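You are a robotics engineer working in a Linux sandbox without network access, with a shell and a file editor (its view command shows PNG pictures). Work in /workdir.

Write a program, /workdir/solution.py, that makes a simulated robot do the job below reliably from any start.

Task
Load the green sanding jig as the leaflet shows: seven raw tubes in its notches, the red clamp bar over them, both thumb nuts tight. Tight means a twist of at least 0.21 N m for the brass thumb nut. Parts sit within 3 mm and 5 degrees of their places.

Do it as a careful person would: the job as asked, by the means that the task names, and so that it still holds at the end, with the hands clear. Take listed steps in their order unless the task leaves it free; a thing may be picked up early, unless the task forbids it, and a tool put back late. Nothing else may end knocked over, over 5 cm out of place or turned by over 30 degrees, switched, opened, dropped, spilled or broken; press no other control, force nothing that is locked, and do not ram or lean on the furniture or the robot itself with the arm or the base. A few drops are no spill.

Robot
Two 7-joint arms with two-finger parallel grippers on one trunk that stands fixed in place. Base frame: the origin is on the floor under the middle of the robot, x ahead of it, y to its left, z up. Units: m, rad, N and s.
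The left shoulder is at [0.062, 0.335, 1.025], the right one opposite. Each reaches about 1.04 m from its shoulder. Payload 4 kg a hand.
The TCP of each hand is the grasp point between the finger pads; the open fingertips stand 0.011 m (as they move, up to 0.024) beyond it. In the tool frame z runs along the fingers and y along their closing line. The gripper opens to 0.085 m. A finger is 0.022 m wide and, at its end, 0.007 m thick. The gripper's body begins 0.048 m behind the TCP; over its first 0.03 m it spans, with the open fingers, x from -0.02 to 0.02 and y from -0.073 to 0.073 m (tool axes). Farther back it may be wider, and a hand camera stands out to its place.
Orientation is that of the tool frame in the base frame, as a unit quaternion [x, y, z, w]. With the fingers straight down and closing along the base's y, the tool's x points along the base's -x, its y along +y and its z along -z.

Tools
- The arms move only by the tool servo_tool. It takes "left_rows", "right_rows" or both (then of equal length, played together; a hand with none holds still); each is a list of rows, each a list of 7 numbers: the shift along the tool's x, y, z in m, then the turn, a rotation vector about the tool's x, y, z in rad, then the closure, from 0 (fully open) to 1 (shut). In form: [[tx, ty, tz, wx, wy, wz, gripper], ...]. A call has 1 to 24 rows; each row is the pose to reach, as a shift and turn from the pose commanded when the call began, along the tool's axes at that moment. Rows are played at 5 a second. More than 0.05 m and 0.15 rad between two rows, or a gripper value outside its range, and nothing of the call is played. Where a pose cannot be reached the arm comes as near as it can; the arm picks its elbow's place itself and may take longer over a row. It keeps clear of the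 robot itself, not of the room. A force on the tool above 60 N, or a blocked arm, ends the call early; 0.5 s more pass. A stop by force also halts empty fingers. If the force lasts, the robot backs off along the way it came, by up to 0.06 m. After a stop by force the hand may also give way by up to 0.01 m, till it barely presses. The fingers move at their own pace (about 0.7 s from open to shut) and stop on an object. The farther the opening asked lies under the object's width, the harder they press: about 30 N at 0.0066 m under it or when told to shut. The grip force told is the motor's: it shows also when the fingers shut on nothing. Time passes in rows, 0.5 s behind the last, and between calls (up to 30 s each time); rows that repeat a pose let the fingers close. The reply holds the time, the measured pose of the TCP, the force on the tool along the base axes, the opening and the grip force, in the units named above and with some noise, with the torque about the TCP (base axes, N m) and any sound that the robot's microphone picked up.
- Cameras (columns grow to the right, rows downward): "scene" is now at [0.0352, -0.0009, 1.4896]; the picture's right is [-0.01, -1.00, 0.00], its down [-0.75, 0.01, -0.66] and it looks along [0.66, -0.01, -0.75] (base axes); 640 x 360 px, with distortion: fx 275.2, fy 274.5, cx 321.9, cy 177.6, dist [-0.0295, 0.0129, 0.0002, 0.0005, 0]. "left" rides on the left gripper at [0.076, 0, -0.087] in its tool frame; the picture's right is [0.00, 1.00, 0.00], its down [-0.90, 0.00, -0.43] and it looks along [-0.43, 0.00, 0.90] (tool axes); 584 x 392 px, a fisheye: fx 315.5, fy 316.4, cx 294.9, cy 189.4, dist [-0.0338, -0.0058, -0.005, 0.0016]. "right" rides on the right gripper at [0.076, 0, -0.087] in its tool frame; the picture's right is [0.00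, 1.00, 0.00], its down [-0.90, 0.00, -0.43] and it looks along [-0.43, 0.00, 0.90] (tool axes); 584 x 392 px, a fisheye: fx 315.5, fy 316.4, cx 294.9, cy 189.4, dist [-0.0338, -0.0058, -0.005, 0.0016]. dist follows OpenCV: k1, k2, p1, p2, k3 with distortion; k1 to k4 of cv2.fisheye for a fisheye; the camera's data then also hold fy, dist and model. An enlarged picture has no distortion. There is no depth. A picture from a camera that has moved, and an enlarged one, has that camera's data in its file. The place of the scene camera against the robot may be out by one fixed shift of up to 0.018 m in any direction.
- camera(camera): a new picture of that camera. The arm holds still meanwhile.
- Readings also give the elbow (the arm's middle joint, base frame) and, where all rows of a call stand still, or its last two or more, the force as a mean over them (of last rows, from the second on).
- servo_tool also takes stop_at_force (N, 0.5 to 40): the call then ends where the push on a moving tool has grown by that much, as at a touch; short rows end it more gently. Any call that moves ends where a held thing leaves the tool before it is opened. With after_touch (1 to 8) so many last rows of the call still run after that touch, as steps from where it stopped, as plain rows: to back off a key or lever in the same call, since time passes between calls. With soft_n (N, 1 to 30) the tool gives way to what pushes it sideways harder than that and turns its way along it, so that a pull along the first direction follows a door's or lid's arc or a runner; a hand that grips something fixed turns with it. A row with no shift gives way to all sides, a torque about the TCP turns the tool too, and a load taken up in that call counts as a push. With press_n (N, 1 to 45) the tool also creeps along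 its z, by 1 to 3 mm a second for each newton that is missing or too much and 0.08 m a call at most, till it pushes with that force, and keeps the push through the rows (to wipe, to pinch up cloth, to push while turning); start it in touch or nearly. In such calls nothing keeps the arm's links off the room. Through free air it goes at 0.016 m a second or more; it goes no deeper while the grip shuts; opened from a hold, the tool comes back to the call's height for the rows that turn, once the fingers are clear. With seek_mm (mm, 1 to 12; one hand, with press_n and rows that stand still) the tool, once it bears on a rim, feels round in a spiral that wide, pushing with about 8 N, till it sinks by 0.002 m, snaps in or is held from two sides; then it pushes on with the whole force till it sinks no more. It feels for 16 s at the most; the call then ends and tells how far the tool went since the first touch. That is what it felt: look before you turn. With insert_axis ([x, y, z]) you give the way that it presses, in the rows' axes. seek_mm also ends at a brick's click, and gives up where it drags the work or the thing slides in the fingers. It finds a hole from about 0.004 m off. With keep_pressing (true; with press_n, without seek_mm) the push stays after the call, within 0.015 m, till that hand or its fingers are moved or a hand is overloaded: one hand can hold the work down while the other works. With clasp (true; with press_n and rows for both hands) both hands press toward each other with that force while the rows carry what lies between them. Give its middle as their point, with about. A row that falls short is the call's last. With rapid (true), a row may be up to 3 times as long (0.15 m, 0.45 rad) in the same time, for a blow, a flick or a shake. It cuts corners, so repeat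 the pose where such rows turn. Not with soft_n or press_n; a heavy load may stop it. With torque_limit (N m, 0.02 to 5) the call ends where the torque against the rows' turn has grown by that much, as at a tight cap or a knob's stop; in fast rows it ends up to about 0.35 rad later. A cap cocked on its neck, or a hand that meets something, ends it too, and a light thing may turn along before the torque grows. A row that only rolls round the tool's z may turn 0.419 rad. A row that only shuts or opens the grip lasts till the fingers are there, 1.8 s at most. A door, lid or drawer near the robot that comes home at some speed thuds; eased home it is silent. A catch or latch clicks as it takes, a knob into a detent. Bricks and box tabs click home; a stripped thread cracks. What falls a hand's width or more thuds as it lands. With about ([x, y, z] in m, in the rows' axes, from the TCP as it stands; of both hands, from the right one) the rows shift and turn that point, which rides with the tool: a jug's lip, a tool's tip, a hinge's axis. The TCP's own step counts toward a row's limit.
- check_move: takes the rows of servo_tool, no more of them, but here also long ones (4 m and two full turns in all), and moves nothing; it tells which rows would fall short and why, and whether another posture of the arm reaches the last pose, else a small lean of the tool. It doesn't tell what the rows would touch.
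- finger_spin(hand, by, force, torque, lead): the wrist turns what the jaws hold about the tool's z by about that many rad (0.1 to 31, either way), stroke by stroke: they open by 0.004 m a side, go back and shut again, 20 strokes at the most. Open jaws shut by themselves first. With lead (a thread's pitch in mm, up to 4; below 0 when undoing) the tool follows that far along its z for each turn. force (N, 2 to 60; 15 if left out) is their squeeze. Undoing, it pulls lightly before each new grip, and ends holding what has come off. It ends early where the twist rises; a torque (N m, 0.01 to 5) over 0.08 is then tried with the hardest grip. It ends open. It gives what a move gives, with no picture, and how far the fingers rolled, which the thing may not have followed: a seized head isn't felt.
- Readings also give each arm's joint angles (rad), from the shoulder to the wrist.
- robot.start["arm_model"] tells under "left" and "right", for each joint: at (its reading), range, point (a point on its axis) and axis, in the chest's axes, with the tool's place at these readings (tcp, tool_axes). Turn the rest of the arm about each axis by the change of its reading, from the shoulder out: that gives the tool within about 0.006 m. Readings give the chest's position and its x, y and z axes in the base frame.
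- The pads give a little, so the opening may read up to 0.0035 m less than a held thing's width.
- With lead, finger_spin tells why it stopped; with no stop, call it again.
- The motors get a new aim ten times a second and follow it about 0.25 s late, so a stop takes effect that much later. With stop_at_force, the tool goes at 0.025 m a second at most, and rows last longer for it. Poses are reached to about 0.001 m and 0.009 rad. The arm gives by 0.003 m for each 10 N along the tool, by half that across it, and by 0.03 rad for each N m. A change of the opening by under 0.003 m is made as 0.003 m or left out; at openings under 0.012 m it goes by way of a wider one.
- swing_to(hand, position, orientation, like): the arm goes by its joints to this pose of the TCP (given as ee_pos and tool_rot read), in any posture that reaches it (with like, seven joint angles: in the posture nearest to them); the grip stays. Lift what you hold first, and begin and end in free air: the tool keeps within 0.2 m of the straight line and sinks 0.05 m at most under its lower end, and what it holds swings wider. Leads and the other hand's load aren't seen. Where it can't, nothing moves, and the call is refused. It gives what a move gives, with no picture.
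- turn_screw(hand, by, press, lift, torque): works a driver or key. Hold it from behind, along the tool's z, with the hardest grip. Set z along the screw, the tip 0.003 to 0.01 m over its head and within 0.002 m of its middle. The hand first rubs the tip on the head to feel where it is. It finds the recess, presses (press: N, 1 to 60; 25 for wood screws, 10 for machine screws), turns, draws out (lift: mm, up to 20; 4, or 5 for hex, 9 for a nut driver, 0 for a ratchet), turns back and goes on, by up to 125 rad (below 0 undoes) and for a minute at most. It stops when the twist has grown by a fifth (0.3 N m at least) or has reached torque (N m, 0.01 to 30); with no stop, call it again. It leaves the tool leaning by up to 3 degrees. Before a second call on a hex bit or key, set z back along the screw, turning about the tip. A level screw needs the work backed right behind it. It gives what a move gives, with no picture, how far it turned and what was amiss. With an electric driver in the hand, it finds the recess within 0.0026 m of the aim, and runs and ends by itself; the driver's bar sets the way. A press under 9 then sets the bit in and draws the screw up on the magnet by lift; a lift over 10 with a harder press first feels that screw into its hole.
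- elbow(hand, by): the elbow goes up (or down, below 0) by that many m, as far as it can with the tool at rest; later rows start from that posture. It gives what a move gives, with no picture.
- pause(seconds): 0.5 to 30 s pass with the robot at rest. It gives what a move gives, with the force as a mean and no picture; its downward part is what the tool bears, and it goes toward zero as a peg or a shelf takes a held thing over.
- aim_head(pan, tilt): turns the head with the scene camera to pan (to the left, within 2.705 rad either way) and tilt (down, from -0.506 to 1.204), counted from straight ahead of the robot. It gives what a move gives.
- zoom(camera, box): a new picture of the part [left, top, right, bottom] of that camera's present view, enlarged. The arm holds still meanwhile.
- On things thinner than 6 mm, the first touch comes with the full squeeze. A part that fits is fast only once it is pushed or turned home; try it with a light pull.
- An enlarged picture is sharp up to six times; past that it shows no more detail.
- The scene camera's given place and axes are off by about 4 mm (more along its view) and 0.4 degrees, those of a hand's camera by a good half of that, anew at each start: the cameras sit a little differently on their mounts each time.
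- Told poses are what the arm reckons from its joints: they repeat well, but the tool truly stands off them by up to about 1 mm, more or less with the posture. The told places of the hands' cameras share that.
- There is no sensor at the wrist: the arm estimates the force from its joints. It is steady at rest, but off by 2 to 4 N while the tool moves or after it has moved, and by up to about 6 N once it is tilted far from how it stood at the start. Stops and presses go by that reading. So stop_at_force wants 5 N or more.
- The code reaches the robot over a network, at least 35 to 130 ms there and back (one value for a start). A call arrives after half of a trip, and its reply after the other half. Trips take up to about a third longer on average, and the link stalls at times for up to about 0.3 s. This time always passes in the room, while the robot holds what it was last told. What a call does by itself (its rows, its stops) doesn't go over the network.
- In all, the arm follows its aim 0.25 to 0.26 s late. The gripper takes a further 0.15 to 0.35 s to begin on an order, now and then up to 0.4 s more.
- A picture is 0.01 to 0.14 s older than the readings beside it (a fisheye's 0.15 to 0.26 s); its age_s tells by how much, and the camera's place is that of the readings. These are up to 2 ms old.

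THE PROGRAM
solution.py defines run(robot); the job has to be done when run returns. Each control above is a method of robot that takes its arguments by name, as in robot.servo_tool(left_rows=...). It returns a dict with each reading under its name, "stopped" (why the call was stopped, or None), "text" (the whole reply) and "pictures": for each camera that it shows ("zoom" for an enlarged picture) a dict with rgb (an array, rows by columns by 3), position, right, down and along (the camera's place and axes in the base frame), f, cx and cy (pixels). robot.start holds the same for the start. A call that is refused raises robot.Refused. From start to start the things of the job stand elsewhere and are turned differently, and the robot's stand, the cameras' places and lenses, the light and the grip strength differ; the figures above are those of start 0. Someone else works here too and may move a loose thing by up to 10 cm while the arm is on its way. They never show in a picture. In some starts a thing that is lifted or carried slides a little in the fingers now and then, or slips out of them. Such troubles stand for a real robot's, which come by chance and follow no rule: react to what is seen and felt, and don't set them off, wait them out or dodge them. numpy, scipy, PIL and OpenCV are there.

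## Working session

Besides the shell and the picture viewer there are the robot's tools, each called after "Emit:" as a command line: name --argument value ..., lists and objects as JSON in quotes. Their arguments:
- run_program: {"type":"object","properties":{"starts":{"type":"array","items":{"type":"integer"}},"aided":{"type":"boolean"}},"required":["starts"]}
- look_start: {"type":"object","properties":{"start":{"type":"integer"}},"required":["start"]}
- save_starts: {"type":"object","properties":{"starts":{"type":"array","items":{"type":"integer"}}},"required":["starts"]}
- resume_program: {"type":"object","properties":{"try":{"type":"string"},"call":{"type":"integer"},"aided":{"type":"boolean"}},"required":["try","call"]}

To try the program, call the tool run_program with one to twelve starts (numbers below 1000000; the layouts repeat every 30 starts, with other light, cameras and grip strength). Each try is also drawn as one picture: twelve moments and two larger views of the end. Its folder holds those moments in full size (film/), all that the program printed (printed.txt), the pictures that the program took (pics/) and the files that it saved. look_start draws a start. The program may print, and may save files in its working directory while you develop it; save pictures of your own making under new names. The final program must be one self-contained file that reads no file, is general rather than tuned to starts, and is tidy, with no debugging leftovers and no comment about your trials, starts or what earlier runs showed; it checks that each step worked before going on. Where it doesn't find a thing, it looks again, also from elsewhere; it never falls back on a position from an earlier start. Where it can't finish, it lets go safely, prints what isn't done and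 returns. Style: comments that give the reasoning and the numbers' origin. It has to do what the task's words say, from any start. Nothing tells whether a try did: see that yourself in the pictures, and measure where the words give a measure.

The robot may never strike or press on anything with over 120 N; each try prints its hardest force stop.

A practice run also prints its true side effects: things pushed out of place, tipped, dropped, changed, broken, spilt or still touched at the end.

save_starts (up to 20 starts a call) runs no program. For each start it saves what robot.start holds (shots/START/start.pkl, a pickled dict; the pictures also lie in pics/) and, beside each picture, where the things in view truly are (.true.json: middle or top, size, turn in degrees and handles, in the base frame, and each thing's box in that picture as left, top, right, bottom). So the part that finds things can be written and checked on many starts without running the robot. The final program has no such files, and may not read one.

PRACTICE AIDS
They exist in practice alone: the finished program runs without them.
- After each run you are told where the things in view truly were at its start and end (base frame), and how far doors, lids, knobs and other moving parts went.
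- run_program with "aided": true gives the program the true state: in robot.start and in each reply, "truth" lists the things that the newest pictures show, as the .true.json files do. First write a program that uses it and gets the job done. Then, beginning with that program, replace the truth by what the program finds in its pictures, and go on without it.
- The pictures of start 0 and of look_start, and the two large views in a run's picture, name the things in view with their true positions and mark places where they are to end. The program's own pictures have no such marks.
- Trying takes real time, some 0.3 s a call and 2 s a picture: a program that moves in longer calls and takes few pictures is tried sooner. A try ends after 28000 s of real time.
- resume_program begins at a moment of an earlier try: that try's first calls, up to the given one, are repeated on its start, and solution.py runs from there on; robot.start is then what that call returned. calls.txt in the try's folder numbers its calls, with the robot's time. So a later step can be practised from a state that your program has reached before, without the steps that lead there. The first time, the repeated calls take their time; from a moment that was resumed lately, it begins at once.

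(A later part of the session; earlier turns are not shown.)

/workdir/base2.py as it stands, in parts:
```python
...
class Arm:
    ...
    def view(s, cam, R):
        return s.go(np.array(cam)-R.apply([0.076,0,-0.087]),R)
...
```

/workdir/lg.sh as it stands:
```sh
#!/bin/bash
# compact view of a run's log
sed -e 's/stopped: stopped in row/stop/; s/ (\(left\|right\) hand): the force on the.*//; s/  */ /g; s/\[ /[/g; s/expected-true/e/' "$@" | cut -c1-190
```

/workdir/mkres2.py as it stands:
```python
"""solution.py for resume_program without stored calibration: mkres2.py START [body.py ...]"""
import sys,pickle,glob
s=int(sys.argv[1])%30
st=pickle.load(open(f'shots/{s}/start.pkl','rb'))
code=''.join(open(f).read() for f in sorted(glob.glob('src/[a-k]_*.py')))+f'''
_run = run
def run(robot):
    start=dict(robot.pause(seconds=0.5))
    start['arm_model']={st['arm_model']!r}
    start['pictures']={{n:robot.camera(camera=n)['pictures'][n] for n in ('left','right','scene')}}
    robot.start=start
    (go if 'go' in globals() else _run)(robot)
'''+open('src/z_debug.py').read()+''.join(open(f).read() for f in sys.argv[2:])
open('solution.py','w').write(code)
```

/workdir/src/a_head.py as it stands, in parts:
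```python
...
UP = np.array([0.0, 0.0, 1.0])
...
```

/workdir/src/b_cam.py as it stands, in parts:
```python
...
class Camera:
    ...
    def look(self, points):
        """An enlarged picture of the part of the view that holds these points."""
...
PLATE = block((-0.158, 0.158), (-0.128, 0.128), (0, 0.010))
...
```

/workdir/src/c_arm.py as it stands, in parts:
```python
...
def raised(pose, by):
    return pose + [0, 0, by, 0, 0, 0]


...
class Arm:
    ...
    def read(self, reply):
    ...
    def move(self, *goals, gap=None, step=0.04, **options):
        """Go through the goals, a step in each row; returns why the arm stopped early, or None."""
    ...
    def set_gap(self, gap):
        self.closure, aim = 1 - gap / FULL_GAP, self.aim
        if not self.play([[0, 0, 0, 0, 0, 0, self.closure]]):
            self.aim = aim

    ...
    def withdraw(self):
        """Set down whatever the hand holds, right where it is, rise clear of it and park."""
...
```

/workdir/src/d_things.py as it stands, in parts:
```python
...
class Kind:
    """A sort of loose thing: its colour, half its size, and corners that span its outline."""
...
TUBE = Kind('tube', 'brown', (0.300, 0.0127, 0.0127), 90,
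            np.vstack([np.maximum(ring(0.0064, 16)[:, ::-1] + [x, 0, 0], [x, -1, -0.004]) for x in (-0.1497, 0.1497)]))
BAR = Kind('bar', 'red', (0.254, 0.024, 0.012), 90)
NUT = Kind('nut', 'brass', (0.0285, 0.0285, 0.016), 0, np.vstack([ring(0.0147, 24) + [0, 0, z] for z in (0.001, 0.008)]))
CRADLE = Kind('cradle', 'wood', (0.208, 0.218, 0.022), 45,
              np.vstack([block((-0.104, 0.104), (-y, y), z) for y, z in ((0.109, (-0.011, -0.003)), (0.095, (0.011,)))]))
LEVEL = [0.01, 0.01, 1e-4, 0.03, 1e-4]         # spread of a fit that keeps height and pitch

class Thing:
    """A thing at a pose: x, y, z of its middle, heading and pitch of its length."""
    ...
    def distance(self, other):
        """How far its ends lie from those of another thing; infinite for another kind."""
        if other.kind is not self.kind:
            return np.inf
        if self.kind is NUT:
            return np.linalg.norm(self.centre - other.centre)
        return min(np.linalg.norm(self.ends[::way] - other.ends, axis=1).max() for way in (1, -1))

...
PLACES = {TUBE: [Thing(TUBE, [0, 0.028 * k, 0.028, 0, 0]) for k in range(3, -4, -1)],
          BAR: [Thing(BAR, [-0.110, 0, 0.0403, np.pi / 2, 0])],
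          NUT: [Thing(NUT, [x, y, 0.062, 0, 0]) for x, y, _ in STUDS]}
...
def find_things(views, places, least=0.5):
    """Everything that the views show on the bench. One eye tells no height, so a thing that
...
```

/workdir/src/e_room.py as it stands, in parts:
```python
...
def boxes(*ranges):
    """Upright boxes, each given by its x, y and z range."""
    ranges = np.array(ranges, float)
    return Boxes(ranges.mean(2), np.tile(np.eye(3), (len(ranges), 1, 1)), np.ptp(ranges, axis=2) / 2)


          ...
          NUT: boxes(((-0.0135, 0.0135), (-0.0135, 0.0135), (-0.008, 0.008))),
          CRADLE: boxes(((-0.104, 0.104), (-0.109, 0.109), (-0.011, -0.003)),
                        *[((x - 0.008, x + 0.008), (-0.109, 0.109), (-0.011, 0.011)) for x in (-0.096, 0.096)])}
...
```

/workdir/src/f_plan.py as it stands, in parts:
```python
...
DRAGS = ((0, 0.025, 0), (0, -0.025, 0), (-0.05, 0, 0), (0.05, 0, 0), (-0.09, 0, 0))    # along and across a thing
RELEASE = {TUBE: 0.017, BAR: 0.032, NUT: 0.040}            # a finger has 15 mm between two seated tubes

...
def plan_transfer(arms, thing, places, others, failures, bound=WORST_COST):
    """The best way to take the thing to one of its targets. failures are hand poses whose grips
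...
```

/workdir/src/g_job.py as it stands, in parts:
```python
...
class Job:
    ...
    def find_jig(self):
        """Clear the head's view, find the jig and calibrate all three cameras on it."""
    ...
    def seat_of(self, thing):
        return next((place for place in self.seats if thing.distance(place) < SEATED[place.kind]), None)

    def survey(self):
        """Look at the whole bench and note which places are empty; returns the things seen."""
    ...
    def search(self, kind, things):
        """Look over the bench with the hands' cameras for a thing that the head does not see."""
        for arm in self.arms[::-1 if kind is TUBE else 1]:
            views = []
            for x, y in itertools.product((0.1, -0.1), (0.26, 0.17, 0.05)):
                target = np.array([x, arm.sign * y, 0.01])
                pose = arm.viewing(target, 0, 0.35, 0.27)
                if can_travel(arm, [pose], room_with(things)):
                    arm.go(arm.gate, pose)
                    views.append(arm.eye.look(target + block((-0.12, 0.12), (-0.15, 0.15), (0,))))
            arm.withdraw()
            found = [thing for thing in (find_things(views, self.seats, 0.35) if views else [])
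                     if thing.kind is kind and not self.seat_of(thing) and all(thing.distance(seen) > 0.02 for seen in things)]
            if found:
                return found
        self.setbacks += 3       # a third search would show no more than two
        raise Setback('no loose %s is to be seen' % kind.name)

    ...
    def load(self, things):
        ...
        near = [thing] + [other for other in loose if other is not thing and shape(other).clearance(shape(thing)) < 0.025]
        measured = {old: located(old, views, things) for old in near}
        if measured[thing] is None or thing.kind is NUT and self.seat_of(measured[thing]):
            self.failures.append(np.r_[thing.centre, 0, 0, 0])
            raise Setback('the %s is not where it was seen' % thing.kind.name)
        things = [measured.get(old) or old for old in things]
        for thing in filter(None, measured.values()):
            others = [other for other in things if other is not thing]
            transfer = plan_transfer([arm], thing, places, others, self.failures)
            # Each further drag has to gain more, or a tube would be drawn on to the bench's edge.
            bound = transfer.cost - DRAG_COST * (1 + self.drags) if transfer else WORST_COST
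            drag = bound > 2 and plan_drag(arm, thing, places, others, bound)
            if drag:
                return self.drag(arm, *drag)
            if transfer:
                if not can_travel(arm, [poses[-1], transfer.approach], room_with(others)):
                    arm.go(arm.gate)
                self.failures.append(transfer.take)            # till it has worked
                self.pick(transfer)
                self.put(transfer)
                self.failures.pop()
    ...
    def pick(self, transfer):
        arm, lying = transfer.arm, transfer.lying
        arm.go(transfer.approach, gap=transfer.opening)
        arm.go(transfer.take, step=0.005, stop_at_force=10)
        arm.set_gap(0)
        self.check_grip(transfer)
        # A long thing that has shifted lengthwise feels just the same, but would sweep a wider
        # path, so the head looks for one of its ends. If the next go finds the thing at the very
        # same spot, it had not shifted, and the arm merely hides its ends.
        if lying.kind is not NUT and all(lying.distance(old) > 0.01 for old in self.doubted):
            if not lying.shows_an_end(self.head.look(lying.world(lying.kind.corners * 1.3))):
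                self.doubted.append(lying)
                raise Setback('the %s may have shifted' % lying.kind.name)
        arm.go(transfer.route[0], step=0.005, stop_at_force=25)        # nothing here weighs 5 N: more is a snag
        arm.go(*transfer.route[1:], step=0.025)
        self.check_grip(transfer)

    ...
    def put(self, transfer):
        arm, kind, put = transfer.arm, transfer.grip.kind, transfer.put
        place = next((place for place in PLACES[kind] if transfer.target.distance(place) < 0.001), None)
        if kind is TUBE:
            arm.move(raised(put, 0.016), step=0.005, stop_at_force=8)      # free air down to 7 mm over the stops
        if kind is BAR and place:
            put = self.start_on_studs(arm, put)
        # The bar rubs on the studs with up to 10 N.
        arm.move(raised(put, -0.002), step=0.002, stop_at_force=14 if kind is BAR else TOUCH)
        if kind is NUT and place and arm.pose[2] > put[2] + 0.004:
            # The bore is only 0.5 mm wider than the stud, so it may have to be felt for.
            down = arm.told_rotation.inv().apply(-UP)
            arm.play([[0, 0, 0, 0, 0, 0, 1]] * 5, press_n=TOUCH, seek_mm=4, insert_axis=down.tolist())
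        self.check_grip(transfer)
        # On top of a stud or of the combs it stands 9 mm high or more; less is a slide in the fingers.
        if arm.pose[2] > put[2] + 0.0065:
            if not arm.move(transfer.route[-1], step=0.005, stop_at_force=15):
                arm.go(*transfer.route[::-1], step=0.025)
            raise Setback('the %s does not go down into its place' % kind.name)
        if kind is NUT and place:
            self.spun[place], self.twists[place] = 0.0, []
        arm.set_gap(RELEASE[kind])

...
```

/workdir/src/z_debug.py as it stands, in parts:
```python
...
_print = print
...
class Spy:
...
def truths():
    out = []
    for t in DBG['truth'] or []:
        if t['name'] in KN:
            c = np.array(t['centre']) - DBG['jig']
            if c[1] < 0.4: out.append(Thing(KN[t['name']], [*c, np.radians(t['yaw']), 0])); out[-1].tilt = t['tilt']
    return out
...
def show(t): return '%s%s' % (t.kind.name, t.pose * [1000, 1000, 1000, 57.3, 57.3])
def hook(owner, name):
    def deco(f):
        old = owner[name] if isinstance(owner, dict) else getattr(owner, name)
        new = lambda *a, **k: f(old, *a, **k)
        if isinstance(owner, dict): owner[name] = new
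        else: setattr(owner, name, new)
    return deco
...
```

```bash
cd /workdir && for s in 442 445 444; do echo "=== $s"; ./lg.sh runs/049_start$s/log.txt | awk '/located nut/{f=1} f' | grep -v "nutx\|survey\|end nut" | cut -c1-170 | head -52; done
```

```text
=== 442
 located nut[-146.2 235.5 8. 0. 0. ] err [-1.2 -0.5 -0. ] h0 t0 -> ('[0.2 -0.3 -0. ] h0 t0', 'sup 0.90', 'p0')
 [202] left along 0 tilt 0.00 beyond 17.5 open 46 h 0 roll 0.0 -> nut[-110. 113. 62. -22.5 0. ] roll 0.0 via 0
 [209] ['heard: thud']
 DROP 0/6 [-139.6 215.8 103.8]
Looking again: drop
 located nut[-177.3 245.3 8. 0. 0. ] err [-4.3 -2.7 -0. ] h0 t180 -> ('[-0.2 -0.1 -0. ] h0 t180', 'sup 0.00', 'p3142')
 [221] left along 0 tilt -3.59 beyond 21.5 open 46 h -0 roll 0.0 -> nut[-30. 250. 17.7 90. -103.1] roll 0.0 via 0
 [228] carried gap 28.9 e [0. -0. -1.] h0 t103
 put e [0. 4. 3.7] h0 t90
 [232] MOVED nut[-30. 246. 14. 1. 0.] -> nut[-33. 246. 14. 1. 0.] hand 20 -> 102
 located nut[-31.3 254. 8. 0. 0. ] err [1.7 8. -6. ] h0 t90 -> ('[0. -1.3 0.3] h0 t90', 'sup 0.00', 'p1571')
 [242] left along 0 tilt 1.57 beyond 17.5 open 46 h 92 roll 0.0 -> nut[-30. 210. 15.1 45. -51.6] roll 0.0 via 0
 [247] carried gap 28.1 e [0. -1. -1.] h0 t52
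 put e [7. 7. 7.1] h0 t0
 located nut[-39. 202.9 8. 0. 0. ] err [-2. -0.1 -0. ] h0 t0 -> ('[-0.5 -0.1 -0. ] h0 t0', 'sup 0.90', 'p0')
 [260] left along 0 tilt 0.00 beyond 17.5 open 46 h -0 roll 0.0 -> nut[-110. 113. 62. -22.5 0. ] roll 0.0 via 0
 [268] ['heard: thud']
 DROP 2/5 [-81.4 148.9 103.2]
Looking again: drop
 located nut[93.5 265.7 8. 0. 0. ] err [-2.5 -0.3 -0. ] h0 t0 -> ('[-0.7 -0.6 0. ] h0 t0', 'sup 0.90', 'p0')
 [279] left along 0 tilt 0.30 beyond 19.5 open 46 h 0 roll 0.0 -> nut[-110. 113. 62. -22.5 0. ] roll 0.0 via 0
 [281] MOVED nut[96. 266. 8. -107. 0.] -> nut[81. 187. 8. -108. 0.] hand 107 -> 58
Looking again: the fingers do not hold the nut
 located nut[79. 186.6 8. 0. 0. ] err [-2. -0.4 -0. ] h0 t0 -> ('[0. -0.4 0. ] h0 t0', 'sup 0.90', 'p0')
 [294] left along 0 tilt 0.30 beyond 19.5 open 46 h -0 roll 0.0 -> nut[-110. 113. 62. -22.5 0. ] roll 0.0 via 0
 [300] carried gap 28.1 e [0. 0. 0.] h0 t0
 [301] stop 14
 put e [0. 0. -0.] h0 t0
 located nut[-104.4 100. 18. 0. 0. ] err [5.6 -13. -44. ] h0 t0 -> ('[-0.1 -0.3 1.4] h0 t0', 'sup 0.86', 'p0')
Looking again: the nut is not where it was seen
 located nut[-104.1 101.1 18. 0. 0. ] err [5.9 -11.9 -44. ] h0 t0 -> ('[0.3 -0.4 0.5] h0 t0', 'sup 0.84', 'p0')
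Looking again: the nut is not where it was seen
 located nut[-104.1 101. 18. 0. 0. ] err [5.9 -12. -44. ] h0 t0 -> ('[-0.1 -0.2 0.9] h0 t0', 'sup 0.86', 'p0')
Looking again: the nut is not where it was seen
 located nut[-104.1 100.7 18. 0. 0. ] err [5.9 -12.3 -44. ] h0 t0 -> ('[0.1 -0.1 0.8] h0 t0', 'sup 0.84', 'p0')
Looking again: the nut is not where it was seen
 located nut[-104.4 100.4 18. 0. 0. ] err [5.6 -12.6 -44. ] h0 t0 -> ('[-0.2 -0.2 1.1] h0 t0', 'sup 0.86', 'p0')
Looking again: the nut is not where it was seen
 located nut[-104. 100.9 18. 0. 0. ] err [6. -12.1 -44. ] h0 t0 -> ('[0.4 -0.2 -0.5] h0 t0', 'sup 0.68', 'p0')
Looking again: the nut is not where it was seen
 located nut[-104.2 100.4 18. 0. 0. ] err [5.8 -12.6 -44. ] h0 t0 -> ('[0. -0.2 0.9] h0 t0', 'sup 0.86', 'p0')
Looking again: the nut is not where it was seen
 located nut[-104. 101.2 18. 0. 0. ] err [6. -11.8 -44. ] h0 t0 -> ('[0.1 -0.2 0.4] h0 t0', 'sup 0.84', 'p0')
Looking again: the nut is not where it was seen
 located nut[-104.1 100. 18. 0. 0. ] err [5.9 -13. -44. ] h0 t0 -> ('[-0.2 0. 1.1] h0 t0', 'sup 0.86', 'p0')
Looking again: the nut is not where it was seen
 located nut[-104.2 100.7 18. 0. 0. ] err [5.8 -12.3 -44. ] h0 t0 -> ('[0.1 -0.5 0.4] h0 t0', 'sup 0.74', 'p0')
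Looking again: the nut is not where it was seen
 located nut[-104.3 100.8 18. 0. 0. ] err [5.7 -12.2 -44. ] h0 t0 -> ('[0. -0.1 1.1] h0 t0', 'sup 0.86', 'p0')
Looking again: the nut is not where it was seen
Not done, as go after go went wrong: 1 nut(s) not in place, the left nut not tight, the right nut not tight.
end t 1031 real 800 ['tube[-0. -84. 28. 0. 0.]', 'tube[-0. -56. 28. 0. 0.]', 'tube[-1. -27. 28. 0. 0.]', 'tube[-0. 0. 28. 0. 0.]', 'tube[1. 28. 28. 0. 0.]', 'tube[-0. 56.
=== 445
 located nut[65.3 239.7 8. 0. 0. ] err [-2.7 -0.3 -0. ] h0 t0 -> ('[-1.1 -0.3 0. ] h0 t0', 'sup 0.90', 'p0')
 [203] left along 0 tilt 0.15 beyond 19.5 open 46 h -0 roll 0.0 -> nut[-110. 113. 62. -22.5 0. ] roll 0.0 via 0
 DROP 7/9 [-93.1 127.9 104.7]
Looking again: drop
 located nut[-65.3 177.9 8. 0. 0. ] err no truth -> ('no truth', 'sup 0.00', 'p3142')
 [222] left along 0 tilt -2.54 beyond 23.2 open 40 h 45 roll 0.0 -> nut[-30. 210. 17.7 -90. 103.1] roll 0.0 via 0
 [229] carried gap 28.1 e [0. -3. 2.] h0 t103
 put e [-6. 1. 3.7] h0 t90
 located nut[-22.6 210.3 8. 0. 0. ] err [1.4 1.3 -6. ] h0 t90 -> ('[-0.8 0.1 0.3] h0 t90', 'sup 0.00', 'p1571')
 [243] left along 0 tilt -1.57 beyond 17.5 open 46 h -88 roll 0.0 -> nut[-30. 210. 15.1 -90. 51.6] roll 0.0 via 0
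 [248] carried gap 28.1 e [0. -1. 2.] h0 t52
 [249] stop 20 (left hand): the held thing left the tool; the commanded 
Looking again: the fingers do not hold the nut
 located nut[-34.9 184.6 8. 0. 0. ] err [-1.9 -0.4 -0. ] h0 t0 -> ('[-0.7 -0.3 0. ] h0 t0', 'sup 0.90', 'p0')
 [261] left along 0 tilt 0.00 beyond 17.5 open 46 h -23 roll 0.0 -> nut[-110. 113. 62. -22.5 0. ] roll 0.0 via 0
 DROP 1/5 [-64. 156.1 103.9]
Looking again: drop
 located nut[-66.9 292.3 8. 0. 0. ] err [-1.9 -0.7 -0. ] h0 t0 -> ('[-0.8 -0.9 -0. ] h0 t0', 'sup 0.79', 'p0')
 [280] left along 0 tilt 0.00 beyond 19.5 open 40 h -23 roll 0.1 -> nut[-110. 113. 62. -22.5 0. ] roll 0.0 via 0
 [286] carried gap 29.5 e [0. 0. 0.] h0 t6
 [287] stop 14
 put e [0. 0. -0.] h0 t0
 located nut[-70.1 129.9 8. 0. 0. ] err [0.9 -3.1 -8. ] h0 t125 -> ('[-1. -0.2 0.3] h0 t125', 'sup 0.00', 'p2199')
Looking again: there is no room to take the nut
 located nut[-70.3 129.9 8. 0. 0. ] err [0.7 -3.1 -8. ] h0 t125 -> ('[-0.5 -0.5 0.3] h0 t125', 'sup 0.00', 'p2199')
Looking again: there is no room to take the nut
 located nut[-103.5 103.3 18. 0. 0. ] err [-32.5 -29.7 2. ] h0 t125 -> ('[-0.2 -0.1 -0.2] h0 t0', 'sup 0.85', 'p0')
Looking again: the nut is not where it was seen
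 located nut[-102.5 101.9 18. 0. 0. ] err [-31.5 -31.1 2. ] h0 t125 -> ('[-0.4 -0.7 0. ] h0 t0', 'sup 0.84', 'p0')
Looking again: the nut is not where it was seen
 located nut[-70.2 130.2 8. 0. 0. ] err [0.8 -2.8 -8. ] h0 t125 -> ('[-1.3 -0. 0.3] h0 t125', 'sup 0.00', 'p2199')
Looking again: there is no room to take the nut
 located nut[-70.5 130. 8. 0. 0. ] err [0.5 -3. -8. ] h0 t125 -> ('[-0.1 -0.4 0.3] h0 t125', 'sup 0.00', 'p2199')
Looking again: there is no room to take the nut
 located nut[-103.5 103. 18. 0. 0. ] err [-32.5 -30. 2. ] h0 t125 -> ('[-0.5 0.3 0.1] h0 t0', 'sup 0.86', 'p0')
Looking again: the nut is not where it was seen
 located nut[-103.6 102.6 18. 0. 0. ] err [-32.6 -30.4 2. ] h0 t125 -> ('[-0.2 -0.7 -0.3] h0 t0', 'sup 0.63', 'p0')
Looking again: the nut is not where it was seen
 located nut[-70.2 129.9 8. 0. 0. ] err [0.8 -3.1 -8. ] h0 t125 -> ('[-1. -0.1 0.3] h0 t125', 'sup 0.00', 'p2199')
Looking again: there is no room to take the nut
 located nut[-70.2 130. 8. 0. 0. ] err [0.8 -3. -8. ] h0 t125 -> ('[-0.2 -0.6 0.3] h0 t125', 'sup 0.00', 'p2199')
Looking again: there is no room to take the nut
 located nut[-102.7 100.8 18. 0. 0. ] err [-31.7 -32.2 2. ] h0 t125 -> ('[-0.5 0.8 0.1] h0 t125', 'sup 0.53', 'p0')
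 [551] left along 0 tilt 0.00 beyond 23.2 open 40 h 0 roll -0.1 -> nut[-110. -113. 62. -45. 0.] roll 0.0 via 0
Looking again: the fingers do not hold the nut
 [555] stop 3
 [557] MOVED nut[-78. 136. 14. -180. 0.] -> nut[-101. 136. 14. -180. 0.] hand 28 -> 102
 located nut[-101.2 129.8 8. 0. 0. ] err [-0.2 -6.2 -6. ] h0 t90 -> ('[-0.2 -3.9 -6. ] h0 t90', 'sup 0.28', 'p0')
Looking again: there is no room to take the nut
 located nut[-102.4 101.6 18. 0. 0. ] err [-1.4 -34.4 4. ] h0 t90 -> None
Looking again: the nut is not where it was seen
 located nut[-102.9 101.7 18. 0. 0. ] err [-1.9 -34.3 4. ] h0 t90 -> ('[-0.5 -0.8 1. ] h0 t0', 'sup 0.83', 'p0')
=== 444
 located nut[144.9 241.4 8. 0. 0. ] err [-3.1 -0.6 -0. ] h0 t0 -> ('[-1.4 -0.6 -0. ] h0 t0', 'sup 0.86', 'p0')
 [219] left along 0 tilt 0.45 beyond 21.5 open 35 h 23 roll 0.0 -> nut[-110. 113. 62. 0. 0.] roll 0.0 via 0
 [224] stop 17 (left hand): the held thing left the tool; the commanded 
Looking again: stopped in row 17 (left hand): the held thing left the tool
 located nut[123.1 274.2 8. 0. 0. ] err [-7.9 -1.8 -0. ] h0 t180 -> ('[-0.9 0.1 -0. ] h0 t180', 'sup 0.00', 'p3142')
 [235] left along 0 tilt 3.44 beyond 19.5 open 46 h 23 roll 0.0 -> nut[-30. 210. 10. -22.5 180. ] roll 0.0 via 0
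 [241] carried gap 28.8 e [-1. -0. 0.] h0 t180
 put e no truth
 located nut[-34.9 209.1 8. 0. 0. ] err no truth -> ('no truth', 'sup 0.00', 'p3142')
 [255] left along 0 tilt 2.69 beyond 21.5 open 46 h -158 roll 0.0 -> nut[-30. 250. 17.7 45. -103.1] roll 0.0 via 2
 [265] carried gap 28.1 e [-1. -1. -1.] h0 t103
 put e [13. 19. 9.7] h0 t0
 located nut[-45.2 230.1 8. 0. 0. ] err [-2.2 -0.9 -0. ] h0 t0 -> ('[-0.7 -0.5 -0. ] h0 t0', 'sup 0.89', 'p0')
 [278] left along 0 tilt 0.00 beyond 17.5 open 46 h -23 roll 0.0 -> nut[-110. 113. 62. -22.5 0. ] roll 0.0 via 0
 DROP 3/6 [-87.5 152. 103.8]
Looking again: drop
 located nut[-39.3 233.9 8. 0. 0. ] err no truth -> ('no truth', 'sup 0.00', 'p3142')
 [297] left along 0 tilt 2.69 beyond 21.5 open 46 h -158 roll 0.0 -> nut[-30. 250. 17.7 45. -103.1] roll 0.0 via 2
 [303] stop 9 (left hand): the held thing left the tool; the commanded p
Looking again: stopped in row 9 (left hand): the held thing left the tool
 located nut[-39.1 225. 8. 0. 0. ] err [-6.1 -1. -0. ] h0 t180 -> ('[-0.7 0.2 -0. ] h0 t180', 'sup 0.00', 'p3142')
 [315] left along 0 tilt 2.69 beyond 21.5 open 46 h -158 roll 0.0 -> nut[-30. 250. 17.7 45. -103.1] roll 0.0 via 2
 [322] stop 6 (left hand): the held thing left the tool; the commanded p
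Looking again: stopped in row 6 (left hand): the held thing left the tool
 located nut[-14.8 140.6 8. 0. 0. ] err [1.2 1.6 -4. ] h0 t41 -> ('[-0.7 0.4 -0.8] h0 t41', 'sup 0.00', 'p628')
 [334] left along 0 tilt 0.38 beyond 21.5 open 46 h 90 roll 0.0 -> nut[-30. 210. 10. -0. 0.] roll 0.0 via 0
 [342] carried gap 28.1 e [0. -0. 1.] h0 t5
 put e [0. -0. 2.] h0 t0
 located nut[-31.7 209.5 8. 0. 0. ] err [-1.7 -0.5 -0. ] h0 t0 -> ('[-0.2 -0.1 0. ] h0 t0', 'sup 0.89', 'p0')
 [356] left along 0 tilt 0.00 beyond 17.5 open 46 h -23 roll 0.0 -> nut[-110. 113. 62. -22.5 0. ] roll 0.0 via 0
 [362] carried gap 28.4 e [0. -0. 0.] h0 t0
 [363] stop 15
 put e [0. -0. -0.] h0 t0
 located nut[40.7 293.7 8. 0. 0. ] err [-2.3 -0.3 -0. ] h0 t0 -> ('[-0.6 0.1 -0. ] h0 t0', 'sup 0.80', 'p0')
 [374] left along 0 tilt 0.30 beyond 23.2 open 46 h 0 roll 0.1 -> nut[-110. -113. 62. -45. 0.] roll 0.0 via 0
 DROP 12/18 [-73.4 3.3 109.2]
Looking again: drop
 located nut[-9.6 -11.5 18. 0. 0. ] err [13.4 -1.5 -20. ] h0 t144 -> ('[-0.7 -0.1 1.8] h0 t144', 'sup 0.00', 'p2513')
 [393] left along 0 tilt -2.21 beyond 21.5 open 46 h -90 roll 0.0 -> nut[-30. 250. 16.3 -90. 90. ] roll 0.0 via 0
 [398] carried gap 28.4 e [-1. -1. 2.] h0 t90
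 put e [3. -2. 2.3] h0 t90
 located nut[-30.2 257.1 8. 0. 0. ] err [2.8 5.1 -6. ] h0 t90 -> ('[-0.1 0.7 0.3] h0 t90', 'sup 0.00', 'p1571')
 [412] left along 0 tilt -1.57 beyond 19.5 open 35 h -88 roll 0.4 -> nut[-30. 250. 15.1 -90. 51.6] roll 0.0 via 0
 [419] carried gap 28.1 e [0. 1. 1.] h0 t52
 put e [0. 13. 7.1] h0 t0
 located nut[-31.6 236.5 8. 0. 0. ] err [-1.6 -0.5 -0. ] h0 t0 -> ('[-0.2 -0.4 -0. ] h0 t0', 'sup 0.89', 'p0')
 [433] left along 0 tilt 0.15 beyond 19.5 open 46 h 0 roll 0.0 -> nut[-110. -113. 62. -45. 0.] roll 0.0 via 0
 DROP 6/15 [-69.7 74.4 105.2]
Looking again: drop
 located nut[-50.6 69.3 18. 0. 0. ] err [15.4 -0.7 -21. ] h0 t5 -> ('[0.1 -0.9 -0.7] h0 t5', 'sup 0.90', 'p0')
 [452] right along 0 tilt 0.00 beyond 19.5 open 46 h 23 roll 0.0 -> nut[-110. -113. 62. 22.5 0. ] roll 0.0 via 0
 [457] carried gap 28.4 e [-1. -0. 0.] h0 t3
```

```bash
cd /workdir
grep -n "" runs/049_start436/calls.txt | sed -n '296,316p' | cut -c1-150; ./lg.sh runs/049_start436/log.txt | grep survey | tail -12 | cut -c1-120;  ./lg.sh runs/049_start441/log.txt | grep "survey\|DROP" | tail -13 | cut -c1-160|head -4; ./lg.sh runs/049_start443/log.txt | grep "survey\|DROP" | tail -13 | cut -c1-160 | head -4; ./lg.sh runs/049_start437/log.txt | grep "survey\|DROP" | tail -13 | cut -c1-160 | head -4;  ./lg.sh runs/049_start445/log.txt | grep "survey\|DROP" | tail -16 | cut -c1-160 | head -5; ls runs/049_start436/pics | tail -8
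```

```text
296:296 581.3 s zoom
297:297 581.4 s zoom
298:298 585.1 s servo_tool
299:299 587.1 s servo_tool
300:300 587.2 s zoom
301:301 589.0 s servo_tool
302:302 589.0 s zoom
303:303 591.6 s servo_tool
304:304 594.1 s servo_tool
305:305 596.7 s servo_tool
306:306 598.5 s servo_tool
307:307 602.7 s servo_tool
308:308 605.1 s servo_tool
309:309 606.2 s servo_tool
310:310 607.4 s servo_tool
311:311 608.5 s servo_tool
312:312 609.7 s servo_tool
313:313 611.9 s servo_tool
314:314 613.8 s servo_tool
315:315 613.9 s zoom
316:316 613.9 s zoom
[277] t 531 survey cbnnttttttt seated [0.7 1.9 0. 0. 0. 0. 0. 0. 0. ] moved ['nut[-35. 247. 14. -179. 0.]']
[297] t 581 survey cbnnttttttt seated [0.7 1.9 0. 0. 0. 0. 0. 0. 0. ] moved ['nut[-29. 246. 8. -105. 0.]']
[316] t 614 survey cbnnttttttt seated [0.7 1.8 0. 0. 0. 0. 0. 0. 0. ] moved ['nut[-77. 44. 35. 170. 0.]']
[326] t 631 survey cbnnttttttt seated [0.7 1.9 0. 0. 0. 0. 0. 0. 0. ] moved []
[335] t 644 survey cbnnttttttt seated [0.7 1.8 0. 0. 0. 0. 0. 0. 0. ] moved []
[345] t 660 survey cbnnttttttt seated [0.7 1.9 0. 0. 0. 0. 0. 0. 0. ] moved []
[354] t 673 survey cbnnttttttt seated [0.6 1.8 0. 0. 0. 0. 0. 0. 0. ] moved []
[364] t 690 survey cbnnttttttt seated [0.7 1.9 0. 0. 0. 0. 0. 0. 0. ] moved []
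[373] t 702 survey cbnnttttttt seated [0.7 1.8 0. 0. 0. 0. 0. 0. 0. ] moved []
[383] t 719 survey cbnnttttttt seated [0.6 1.9 0. 0. 0. 0. 0. 0. 0. ] moved []
[392] t 732 survey cbnnttttttt seated [0.8 1.9 0. 0. 0. 0. 0. 0. 0. ] moved []
[402] t 748 survey cbnnttttttt seated [0.7 1.9 0. 0. 0. 0. 0. 0. 0. ] moved []
[334] t 689 survey cbnnttttttt seated [0.8 1.7 0. 0. 0. 0. 0. 0. 0. ] moved ['nut[-30. 206. 14. -178. 0.]']
[353] t 740 survey cbnnttttttt seated [0.8 1.7 0. 0. 0. 0. 0. 0. 0. ] moved ['nut[-30. 198. 8. -135. 0.]']
 DROP 7/13 [-79.5 5.9 104.2]
[372] t 774 survey cbnnttttttt seated [1.6 1.7 0. 0. 0. 0. 0. 0. 0. ] moved ['nut[-70. 40. 35. 123. 0.]']
[334] t 689 survey cbnnttttttt seated [0.7 0. 0. 0. 0. 0. 0. 0. ] moved ['nut[-44. 240. 8. 105. 0.]']
[352] t 724 survey cbnnttttttt seated [0.9 0.9 0. 0. 0. 0. 0. 0. 0. ] moved ['nut[-110. 113. 62. 105. 0.]']
 DROP 28/37 [-54.6 2.4 104.8]
[372] t 765 survey cbnnttttttt seated [1.2 1. 0. 0. 0. 0. 0. 0. 0. ] moved ['nut[-80. -16. 35. -36. 0.]']
[315] t 613 survey cbnnttttttt seated [1.6 1.4 0. 0. 0. 0. 0. 0. 0. ] moved ['nut[-36. 146. 14. -103. 0.]']
[336] t 661 survey cbnnttttttt seated [1.5 1.6 0. 0. 0. 0. 0. 0. 0. ] moved ['nut[-27. 242. 8. 82. 0.]']
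 DROP 7/15 [-71.1 52.6 103.7]
[355] t 695 survey cbnnttttttt seated [1.4 1.5 0. 0. 0. 0. 0. 0. 0. ] moved ['nut[-22. 42. 24. 0. 0.]']
[413] t 806 survey cbnttttttt seated [1.1 1.7 0. 0. 0. 0. 0. 0. 0. ] moved []
[437] t 848 survey cbnttttttt seated [1.2 1.9 0. 0. 0. 0. 0. 0. 0. ] moved []
[460] t 888 survey cbnttttttt seated [1.1 2. 0. 0. 0. 0. 0. 0. 0. ] moved []
[484] t 929 survey cbnttttttt seated [1.2 1.8 0. 0. 0. 0. 0. 0. 0. ] moved []
[508] t 970 survey cbnttttttt seated [1.1 1.7 0. 0. 0. 0. 0. 0. 0. ] moved []
450_zoom.json
450_zoom.png
451_zoom.json
451_zoom.png
454_zoom.json
454_zoom.png
456_zoom.json
456_zoom.png
```

```bash
cd /workdir && cat mont.py | head -20; ls runs/049_start436/pics | tail -60 | grep png | tr '\n' ' '
```

```text
import sys
from PIL import Image, ImageDraw
out=sys.argv[1]; n=int(sys.argv[2]); fs=sys.argv[3:]
ims=[Image.open(f).convert('RGB') for f in fs]
w=max(i.width for i in ims); h=max(i.height for i in ims)
W=Image.new('RGB',(w*n,h*((len(ims)+n-1)//n)))
for k,(i,f) in enumerate(zip(ims,fs)):
    ImageDraw.Draw(i).text((3,3),'/'.join(f.split('/')[-3:]).replace('/pics',''),fill=(255,255,0))
    W.paste(i,((k%n)*w,(k//n)*h))
W.save(out)
385_zoom.png 387_zoom.png 391_zoom.png 392_zoom.png 395_zoom.png 397_zoom.png 400_zoom.png 401_zoom.png 404_zoom.png 406_zoom.png 411_zoom.png 412_zoom.png 415_zoom.png 417_zoom.png 420_zoom.png 421_zoom.png 424_zoom.png 426_zoom.png 430_zoom.png 431_zoom.png 435_zoom.png 437_zoom.png 440_zoom.png 441_zoom.png 444_zoom.png 446_zoom.png 450_zoom.png 451_zoom.png 454_zoom.png 456_zoom.png 
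```

```bash
cd /workdir && P=runs/049_start436/pics; python3 mont.py tmp/m.png 2 $P/395_zoom.png $P/397_zoom.png $P/404_zoom.png $P/406_zoom.png
```

```text
(no output)
```

View /workdir/tmp/m.png

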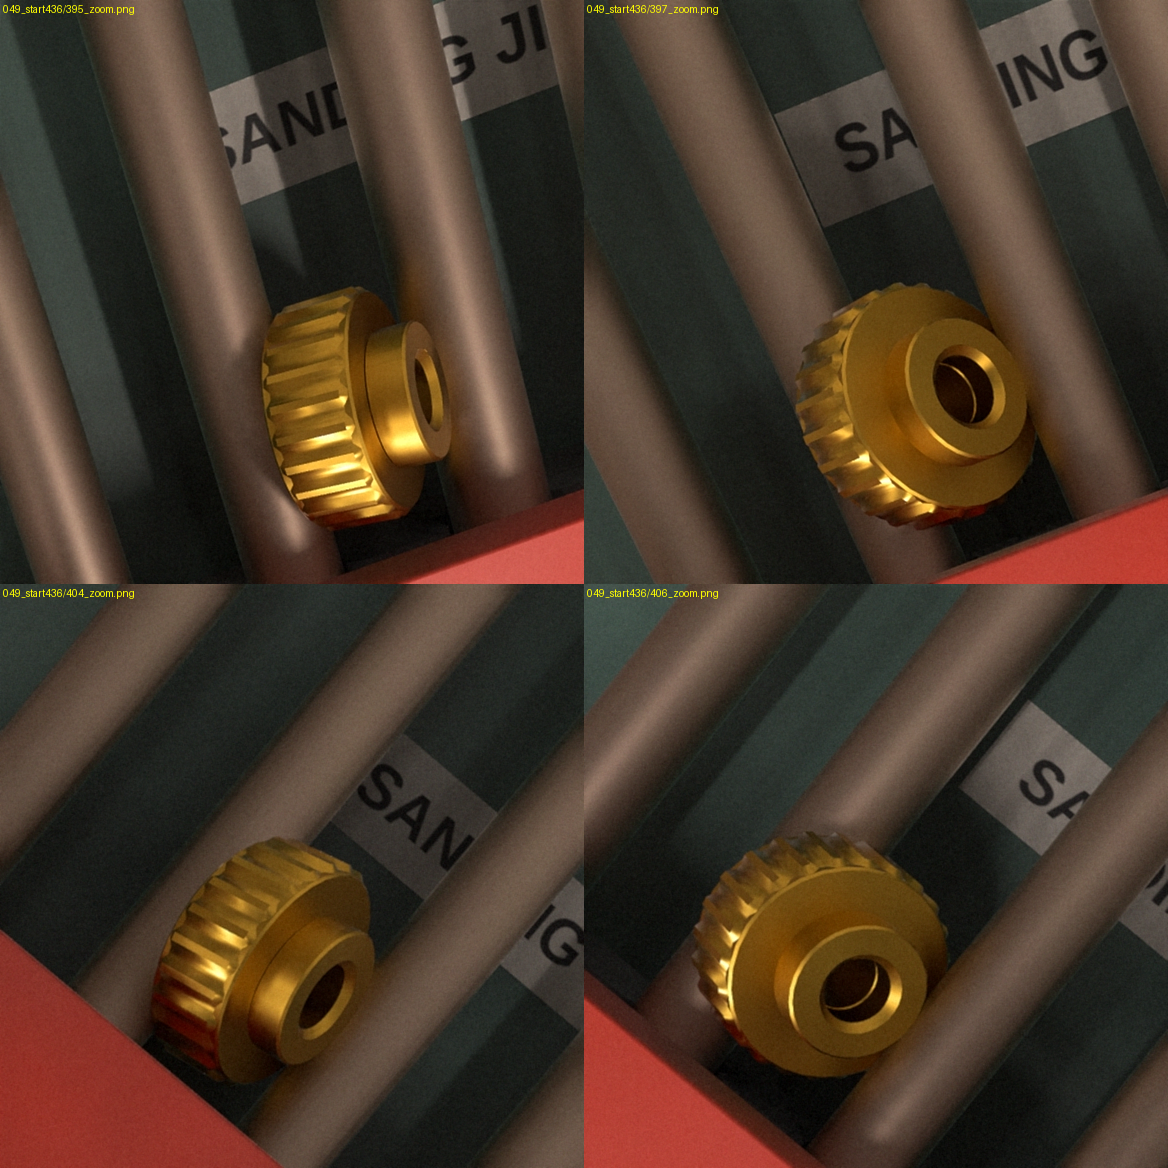

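```bash
cd /workdir && cat tmp/e4.py | head -30; cat > tmp/e9.py <<'E'
def go(robot):
    job = Job(Spy(robot)); job.find_jig(); job.survey()
    nut = [t for t in truths() if t.kind is NUT and t.centre[2] < 0.05][0]
    _print('nut', show(nut), nut.tilt)
    arm = job.arms[0]
    top = nut.centre[2] + 0.0143
    pose = np.r_[nut.centre[:2], 0.0355 + 0.0235, 0, 0, 0]
    arm.go(arm.gate, raised(pose, 0.05), gap=0.034)
    _print(arm.move(pose, step=0.005, stop_at_force=10))
    arm.set_gap(0); job.head.look(PLATE)
    def rep(w):
        job.head.look(PLATE)
        _print(w, 'gap %.1f' % (arm.gap * 1000), arm.pose[:3] * 1000, [(show(t), t.tilt) for t in truths() if t.kind is NUT])
    rep('shut')
    _print(arm.move(raised(pose, 0.05), step=0.005, stop_at_force=25)); rep('lifted')
    goal = np.r_[-0.03, 0.22, pose[2] + 0.05, 0, 0, 0]
    _print(arm.move(goal, step=0.025)); rep('carried')
    _print(arm.move(raised(goal, -0.09), step=0.003, stop_at_force=6)); rep('down')
    arm.set_gap(0.04); arm.withdraw(); rep('left')
    _print([show(t) for t in truths() if t.kind is not NUT])
E
python3 mkres2.py 436 tmp/e9.py
```

```text
@hook(Job, 'load')
def _(old, job, things):
    if job.setbacks > 5 or job.empty[0].kind is NUT: raise Trouble('enough')
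    old(job, things)
@hook(Arm, 'play')
def _(old, arm, rows, **k):
    r = old(arm, rows, **k)
    if arm.pose[2] < 0.12 and DBG['jig'] is not None: print('        ', arm.side, arm.pose * [1000, 1000, 1000, 57.3, 57.3, 57.3], k, [(show(t), t.tilt) for t in truths() if t.kind is BAR])
    return r
```

Emit:
resume_program --try "049_start436" --call 314 --aided true

```text
start 436: the program ran to its end; ended at 696 s after 61 calls; force stops 0; side effects: none; picture: runs/050_start436/film.png
truly, at the start (base frame, m): raw tube middle [0.763, -0.307, 0.746], turned 4.0 degrees; raw tube middle [0.675, -0.251, 0.762], turned 1.0 degrees; raw tube middle [0.674, -0.22, 0.762], turned 1.0 degrees; raw tube middle [0.673, -0.189, 0.762], turned 1.0 degrees; raw tube middle [0.672, -0.158, 0.762], turned 1.0 degrees; raw tube middle [0.672, -0.127, 0.762], turned 1.0 degrees; raw tube middle [0.671, -0.096, 0.762], turned 1.0 degrees; red clamp bar middle [0.629, 0.291, 0.746], turned -3.0 degrees; brass thumb nut middle [0.664, 0.349, 0.748], turned 99.0 degrees; brass thumb nut middle [0.544, 0.376, 0.748], turned 58.0 degrees; long wooden cradle middle [0.673, -0.189, 0.751], turned 1.0 degrees
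truly, at the end (base frame, m): raw tube middle [0.686, -0.006, 0.768], turned 0.0 degrees; raw tube middle [0.685, 0.022, 0.768], turned 0.0 degrees; raw tube middle [0.685, 0.05, 0.768], turned 0.0 degrees; raw tube middle [0.685, 0.078, 0.768], turned 0.0 degrees; raw tube middle [0.684, 0.105, 0.768], turned 0.0 degrees; raw tube middle [0.686, 0.134, 0.768], turned 0.0 degrees; raw tube middle [0.685, 0.162, 0.768], turned 0.0 degrees; red clamp bar middle [0.576, 0.078, 0.781], turned -90.0 degrees; brass thumb nut middle [0.655, 0.298, 0.754], turned -180.0 degrees; brass thumb nut middle [0.575, 0.191, 0.802], turned 105.0 degrees; long wooden cradle middle [0.673, -0.189, 0.751], turned 1.0 degrees
nut nut[-77.  44.  35. 170.   0.] 126
None
shut gap 16.0 [-77.7  41.9  59. ] [('nut[-78.  42.  31. 180.   0.]', 90), ('nut[-110.  113.   62.  105.    0.]', 0)]
None
lifted gap 16.0 [-76.7  43.7 108.6] [('nut[ -77.   44.   80. -180.    0.]', 90), ('nut[-110.  113.   62.  105.    0.]', 0)]
None
carried gap 16.0 [-30.4 220.5 108.8] [('nut[ -31.  221.   81. -180.    0.]', 90), ('nut[-110.  113.   62.  105.    0.]', 0)]
stopped in row 9 (left hand): the force on the tool changed by as much as was asked; the commanded pose now lies on the row's line, as far along as the tool got
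down gap 16.0 [-29.6 219.8  42.1] [('nut[ -30.  220.   14. -180.    0.]', 90), ('nut[-110.  113.   62.  105.    0.]', 0)]
left gap 40.3 [-296.1  332.   229.5] [('nut[ -30.  220.   14. -180.    0.]', 90), ('nut[-110.  113.   62.  105.    0.]', 0)]
['tube[  1. -84.  28.   0.   0.]', 'tube[  0. -56.  28.   0.   0.]', 'tube[  0. -28.  28.   0.   0.]', 'tube[ 0.  0. 28.  0.  0.]', 'tube[-1. 27. 28.  0.  0.]', 'tube[ 1. 56. 28.  0.  0.]', 'tube[ 0. 84. 28.  0.  0.]', 'bar[-109.    0.   41.  -90.    0.]', 'cradle[ -12. -267.   11.    1.    0.]']
```

```bash
cd /workdir && cp -r src old/src_049 && python3 - <<'E'
def sub(p, old, new):
    s=open(p).read(); assert s.count(old)==1, (p, old, s.count(old)); open(p,'w').write(s.replace(old,new))
sub('src/d_things.py', '''LEVEL = [0.01''', '''# The upper part of a nut on its rim, taken by its faces. Its middle lies 5 mm over the nut's, and
# the nut may sink by 3 mm more as the squeeze sets it straight.
EDGEWISE = Kind('nut', 'brass', (0.012, 0.015, 0.044), 0)
LEVEL = [0.01''')
sub('src/e_room.py', '''          CRADLE: boxes(''', '''          EDGEWISE: boxes(((-0.0135, 0.0135), (-0.0055, 0.0055), (-0.022, 0.009))),
          CRADLE: boxes(''')
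sub('src/f_plan.py', '''RELEASE = {TUBE: 0.017, BAR: 0.032, NUT: 0.040}            # a finger has 15 mm between two seated tubes''',
 '''RELEASE = {TUBE: 0.017, BAR: 0.032, NUT: 0.040, EDGEWISE: 0.03}        # a finger has 15 mm between seated tubes''')
sub('src/g_job.py', '''            transfer = plan_transfer([arm], thing, places, others, self.failures)
''', '''            transfer = plan_transfer([arm], thing, places, others, self.failures)
            if not transfer and thing.kind is NUT and 0.9 < thing.pitch < 2.5:     # leaning, as between two tubes
                edgewise = Thing(EDGEWISE, [*thing.centre + 0.005 * UP, thing.heading + np.pi / 2, 0])
                transfer = plan_transfer([arm], edgewise, [], others, self.failures)
''')
sub('src/g_job.py', '''        if lying.kind is not NUT and all(''', '''        if lying.kind in (TUBE, BAR) and all(''')
sub('src/g_job.py', '''        place = next((place for place in PLACES[kind] if transfer.target.distance(place) < 0.001), None)''',
 '''        place = next((place for place in self.empty if transfer.target.distance(place) < 0.001), None)''')
sub('src/g_job.py', '''            found = [thing for thing in (find_things(views, self.seats, 0.35) if views else [])
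                     if thing.kind is kind and not self.seat_of(thing) and all(thing.distance(seen) > 0.02 for seen in things)]
''', '''            # A nut on its stud is told from a loose one by its line of sight, so view by view.
            groups = [[view] for view in views] if kind is NUT else [views] * bool(views)
            found = [thing for group in groups for thing in find_things(group, self.seats, 0.35)
                     if thing.kind is kind and not self.seat_of(thing) and all(thing.distance(seen) > 0.02 for seen in things)]
''')
E
grep -n "found" src/g_job.py
```

```text
30:        self.baulked = []        # each arm that found no room at a thing, with that thing
135:            found = [thing for group in groups for thing in find_things(group, self.seats, 0.35)
137:            if found:
138:                return found
```

```bash
cd /workdir && python3 - <<'E'
def sub(p, old, new):
    s=open(p).read(); assert s.count(old)==1, (p, old, s.count(old)); open(p,'w').write(s.replace(old,new))
sub('src/g_job.py', '''            groups = [[view] for view in views] if kind is NUT else [views] * bool(views)
            found = [thing for group in groups for thing in find_things(group, self.seats, 0.35)
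                     if thing.kind is kind and not self.seat_of(thing) and all(thing.distance(seen) > 0.02 for seen in things)]
            if found:
                return found
''', '''            for group in [[view] for view in views] if kind is NUT or not views else [views]:
                found = [thing for thing in find_things(group, self.seats, 0.35) if thing.kind is kind
                         and not self.seat_of(thing) and all(thing.distance(seen) > 0.02 for seen in things)]
                if found:
                    return found
''')
E
cat > tmp/e10.py <<'E'
Job.tighten = lambda job: job.twists.update({p: [1, 1] for p in PLACES[NUT]})
@hook(Job, 'find_jig')
def _(old, job):
    old(job); job.spun[PLACES[NUT][0]] = 0.0; job.twists[PLACES[NUT][0]] = []
E
python3 mkres2.py 436 tmp/e10.py; ./lg.sh runs/049_start445/log.txt | grep -n "survey" | sed -n '12,17p' | cut -c1-150
```

```text
72:[256] t 526 survey cbnnttttttt seated [0.9 0. 0. 0. 0. 0. 0. 0. ] moved ['nut[-33. 185. 8. 105. 0.]']
77:[275] t 559 survey cbnnttttttt seated [1.1 0. 0. 0. 0. 0. 0. 0. ] moved ['nut[-71. 133. 16. -138. 0.]']
83:[293] t 594 survey cbnttttttt seated [1.1 1.9 0. 0. 0. 0. 0. 0. 0. ] moved ['nut[-110. 113. 62. 72. 0.]']
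87:[317] t 638 survey cbnttttttt seated [1.1 2. 0. 0. 0. 0. 0. 0. 0. ] moved []
91:[341] t 681 survey cbnttttttt seated [1.2 1.7 0. 0. 0. 0. 0. 0. 0. ] moved []
95:[364] t 721 survey cbnttttttt seated [1.1 1.8 0. 0. 0. 0. 0. 0. 0. ] moved []
```

Emit:
resume_program --try "049_start436" --call 314 --aided true

```text
start 436: the program ran to its end; ended at 797 s after 104 calls; force stops 0; side effects: none; picture: runs/051_start436/film.png
truly, at the start (base frame, m): raw tube middle [0.763, -0.307, 0.746], turned 4.0 degrees; raw tube middle [0.675, -0.251, 0.762], turned 1.0 degrees; raw tube middle [0.674, -0.22, 0.762], turned 1.0 degrees; raw tube middle [0.673, -0.189, 0.762], turned 1.0 degrees; raw tube middle [0.672, -0.158, 0.762], turned 1.0 degrees; raw tube middle [0.672, -0.127, 0.762], turned 1.0 degrees; raw tube middle [0.671, -0.096, 0.762], turned 1.0 degrees; red clamp bar middle [0.629, 0.291, 0.746], turned -3.0 degrees; brass thumb nut middle [0.664, 0.349, 0.748], turned 99.0 degrees; brass thumb nut middle [0.544, 0.376, 0.748], turned 58.0 degrees; long wooden cradle middle [0.673, -0.189, 0.751], turned 1.0 degrees
truly, at the end (base frame, m): raw tube middle [0.686, -0.005, 0.768], turned 0.0 degrees; raw tube middle [0.685, 0.022, 0.768], turned 0.0 degrees; raw tube middle [0.685, 0.05, 0.768], turned 0.0 degrees; raw tube middle [0.685, 0.078, 0.768], turned 0.0 degrees; raw tube middle [0.684, 0.105, 0.768], turned 0.0 degrees; raw tube middle [0.685, 0.134, 0.768], turned 0.0 degrees; raw tube middle [0.685, 0.162, 0.768], turned 0.0 degrees; red clamp bar middle [0.575, 0.078, 0.781], turned -90.0 degrees; brass thumb nut middle [0.575, -0.035, 0.802], turned 150.0 degrees; brass thumb nut middle [0.575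, 0.191, 0.802], turned 105.0 degrees; long wooden cradle middle [0.673, -0.189, 0.751], turned 1.0 degrees
Done: the jig is loaded and both nuts are tight.
```

```bash
cd /workdir && ./lg.sh runs/051_start436/log.txt | grep -v nutx
```

```text
jig [685. 78. 740.] [-0.1 -6.5 -2.1] [-0.3 -0.4 -2.3] [-0.5 1.5 0.1] t 666 0.67 0.59 0.59
[44] t 666 survey ctttttttbnn seated [2.5 0.9 1.2 0.6 0.4 0.8 0.8 0.9 2.1] moved []
 located nut[-65.2 47.3 18. 0. 0. ] err [11.8 3.3 -17. ] h0 t126 -> ('[0.1 -0.8 0. ] h0 t126', 'sup 0.00', 'p2199')
 [49] left along 0 tilt 0.00 beyond 19.5 open 33 h 3 roll 0.0 -> nut[-30. 170. 22. -0. 0.] roll 0.0 via 0
 [54] carried gap 16.0 e no truth
 put e no truth
[63] t 708 survey cbnnttttttt seated [1.4 2.1 0. 0. 0. 0. 0. 0. 0. ] moved ['nut[-30. 171. 14. 180. 0.]']
 located nut[-29.9 178.3 8. 0. 0. ] err [0.1 7.3 -6. ] h0 t90 -> ('[0.2 -0.4 0.3] h0 t90', 'sup 0.00', 'p1571')
 [68] left along 0 tilt 1.57 beyond 19.5 open 46 h 92 roll 0.0 -> nut[-30. 250. 12.9 90. -28.6] roll 0.0 via 0
 [74] carried gap 28.2 e [0. -1. 0.] h0 t28
 put e [0. 3. 4.9] h0 t0
[84] t 759 survey cbnnttttttt seated [1.4 2.1 0. 0. 0. 0. 0. 0. 0. ] moved ['nut[-30. 247. 8. -165. 0.]']
 located nut[-31.9 245.7 8. 0. 0. ] err [-1.9 -1.3 -0. ] h0 t0 -> ('[-0.1 -1.1 0. ] h0 t0', 'sup 0.89', 'p0')
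 [89] left along 0 tilt 0.00 beyond 17.5 open 46 h 0 roll 0.0 -> nut[-110. -113. 62. -45. 0.] roll 0.0 via 0
 [95] carried gap 27.5 e [0. 0. 1.] h0 t0
 [96] stop 13
 put e [0. 0. -0.] h0 t0
[102] t 795 survey cbnnttttttt seated [0.8 2.2 2.1 0. 0. 0. 0. 0. 0. 0. ] moved ['nut[-110. -113. 62. 150. 0.]']
[104] t 795 survey cbnnttttttt seated [0.7 2.1 2.1 0. 0. 0. 0. 0. 0. 0. ] moved []
Done: the jig is loaded and both nuts are tight.
end t 795 real 225 ['tube[1. -83. 28. 0. 0.]', 'tube[0. -56. 28. 0. 0.]', 'tube[0. -28. 28. 0. 0.]', 'tube[0. 0. 28. 0. 0.]', 'tube[-1. 27. 28. 0. 0.]', 'tube[0. 56. 28. 0. 0.]', 'tube[0. 84
```

```bash
cd /workdir && sed -n '289,293p' runs/049_start445/calls.txt; python3 mkres2.py 445 tmp/e10.py
```

```text
289 589.3 s servo_tool
290 591.3 s servo_tool
291 593.7 s servo_tool
292 593.8 s zoom
293 593.9 s zoom
```

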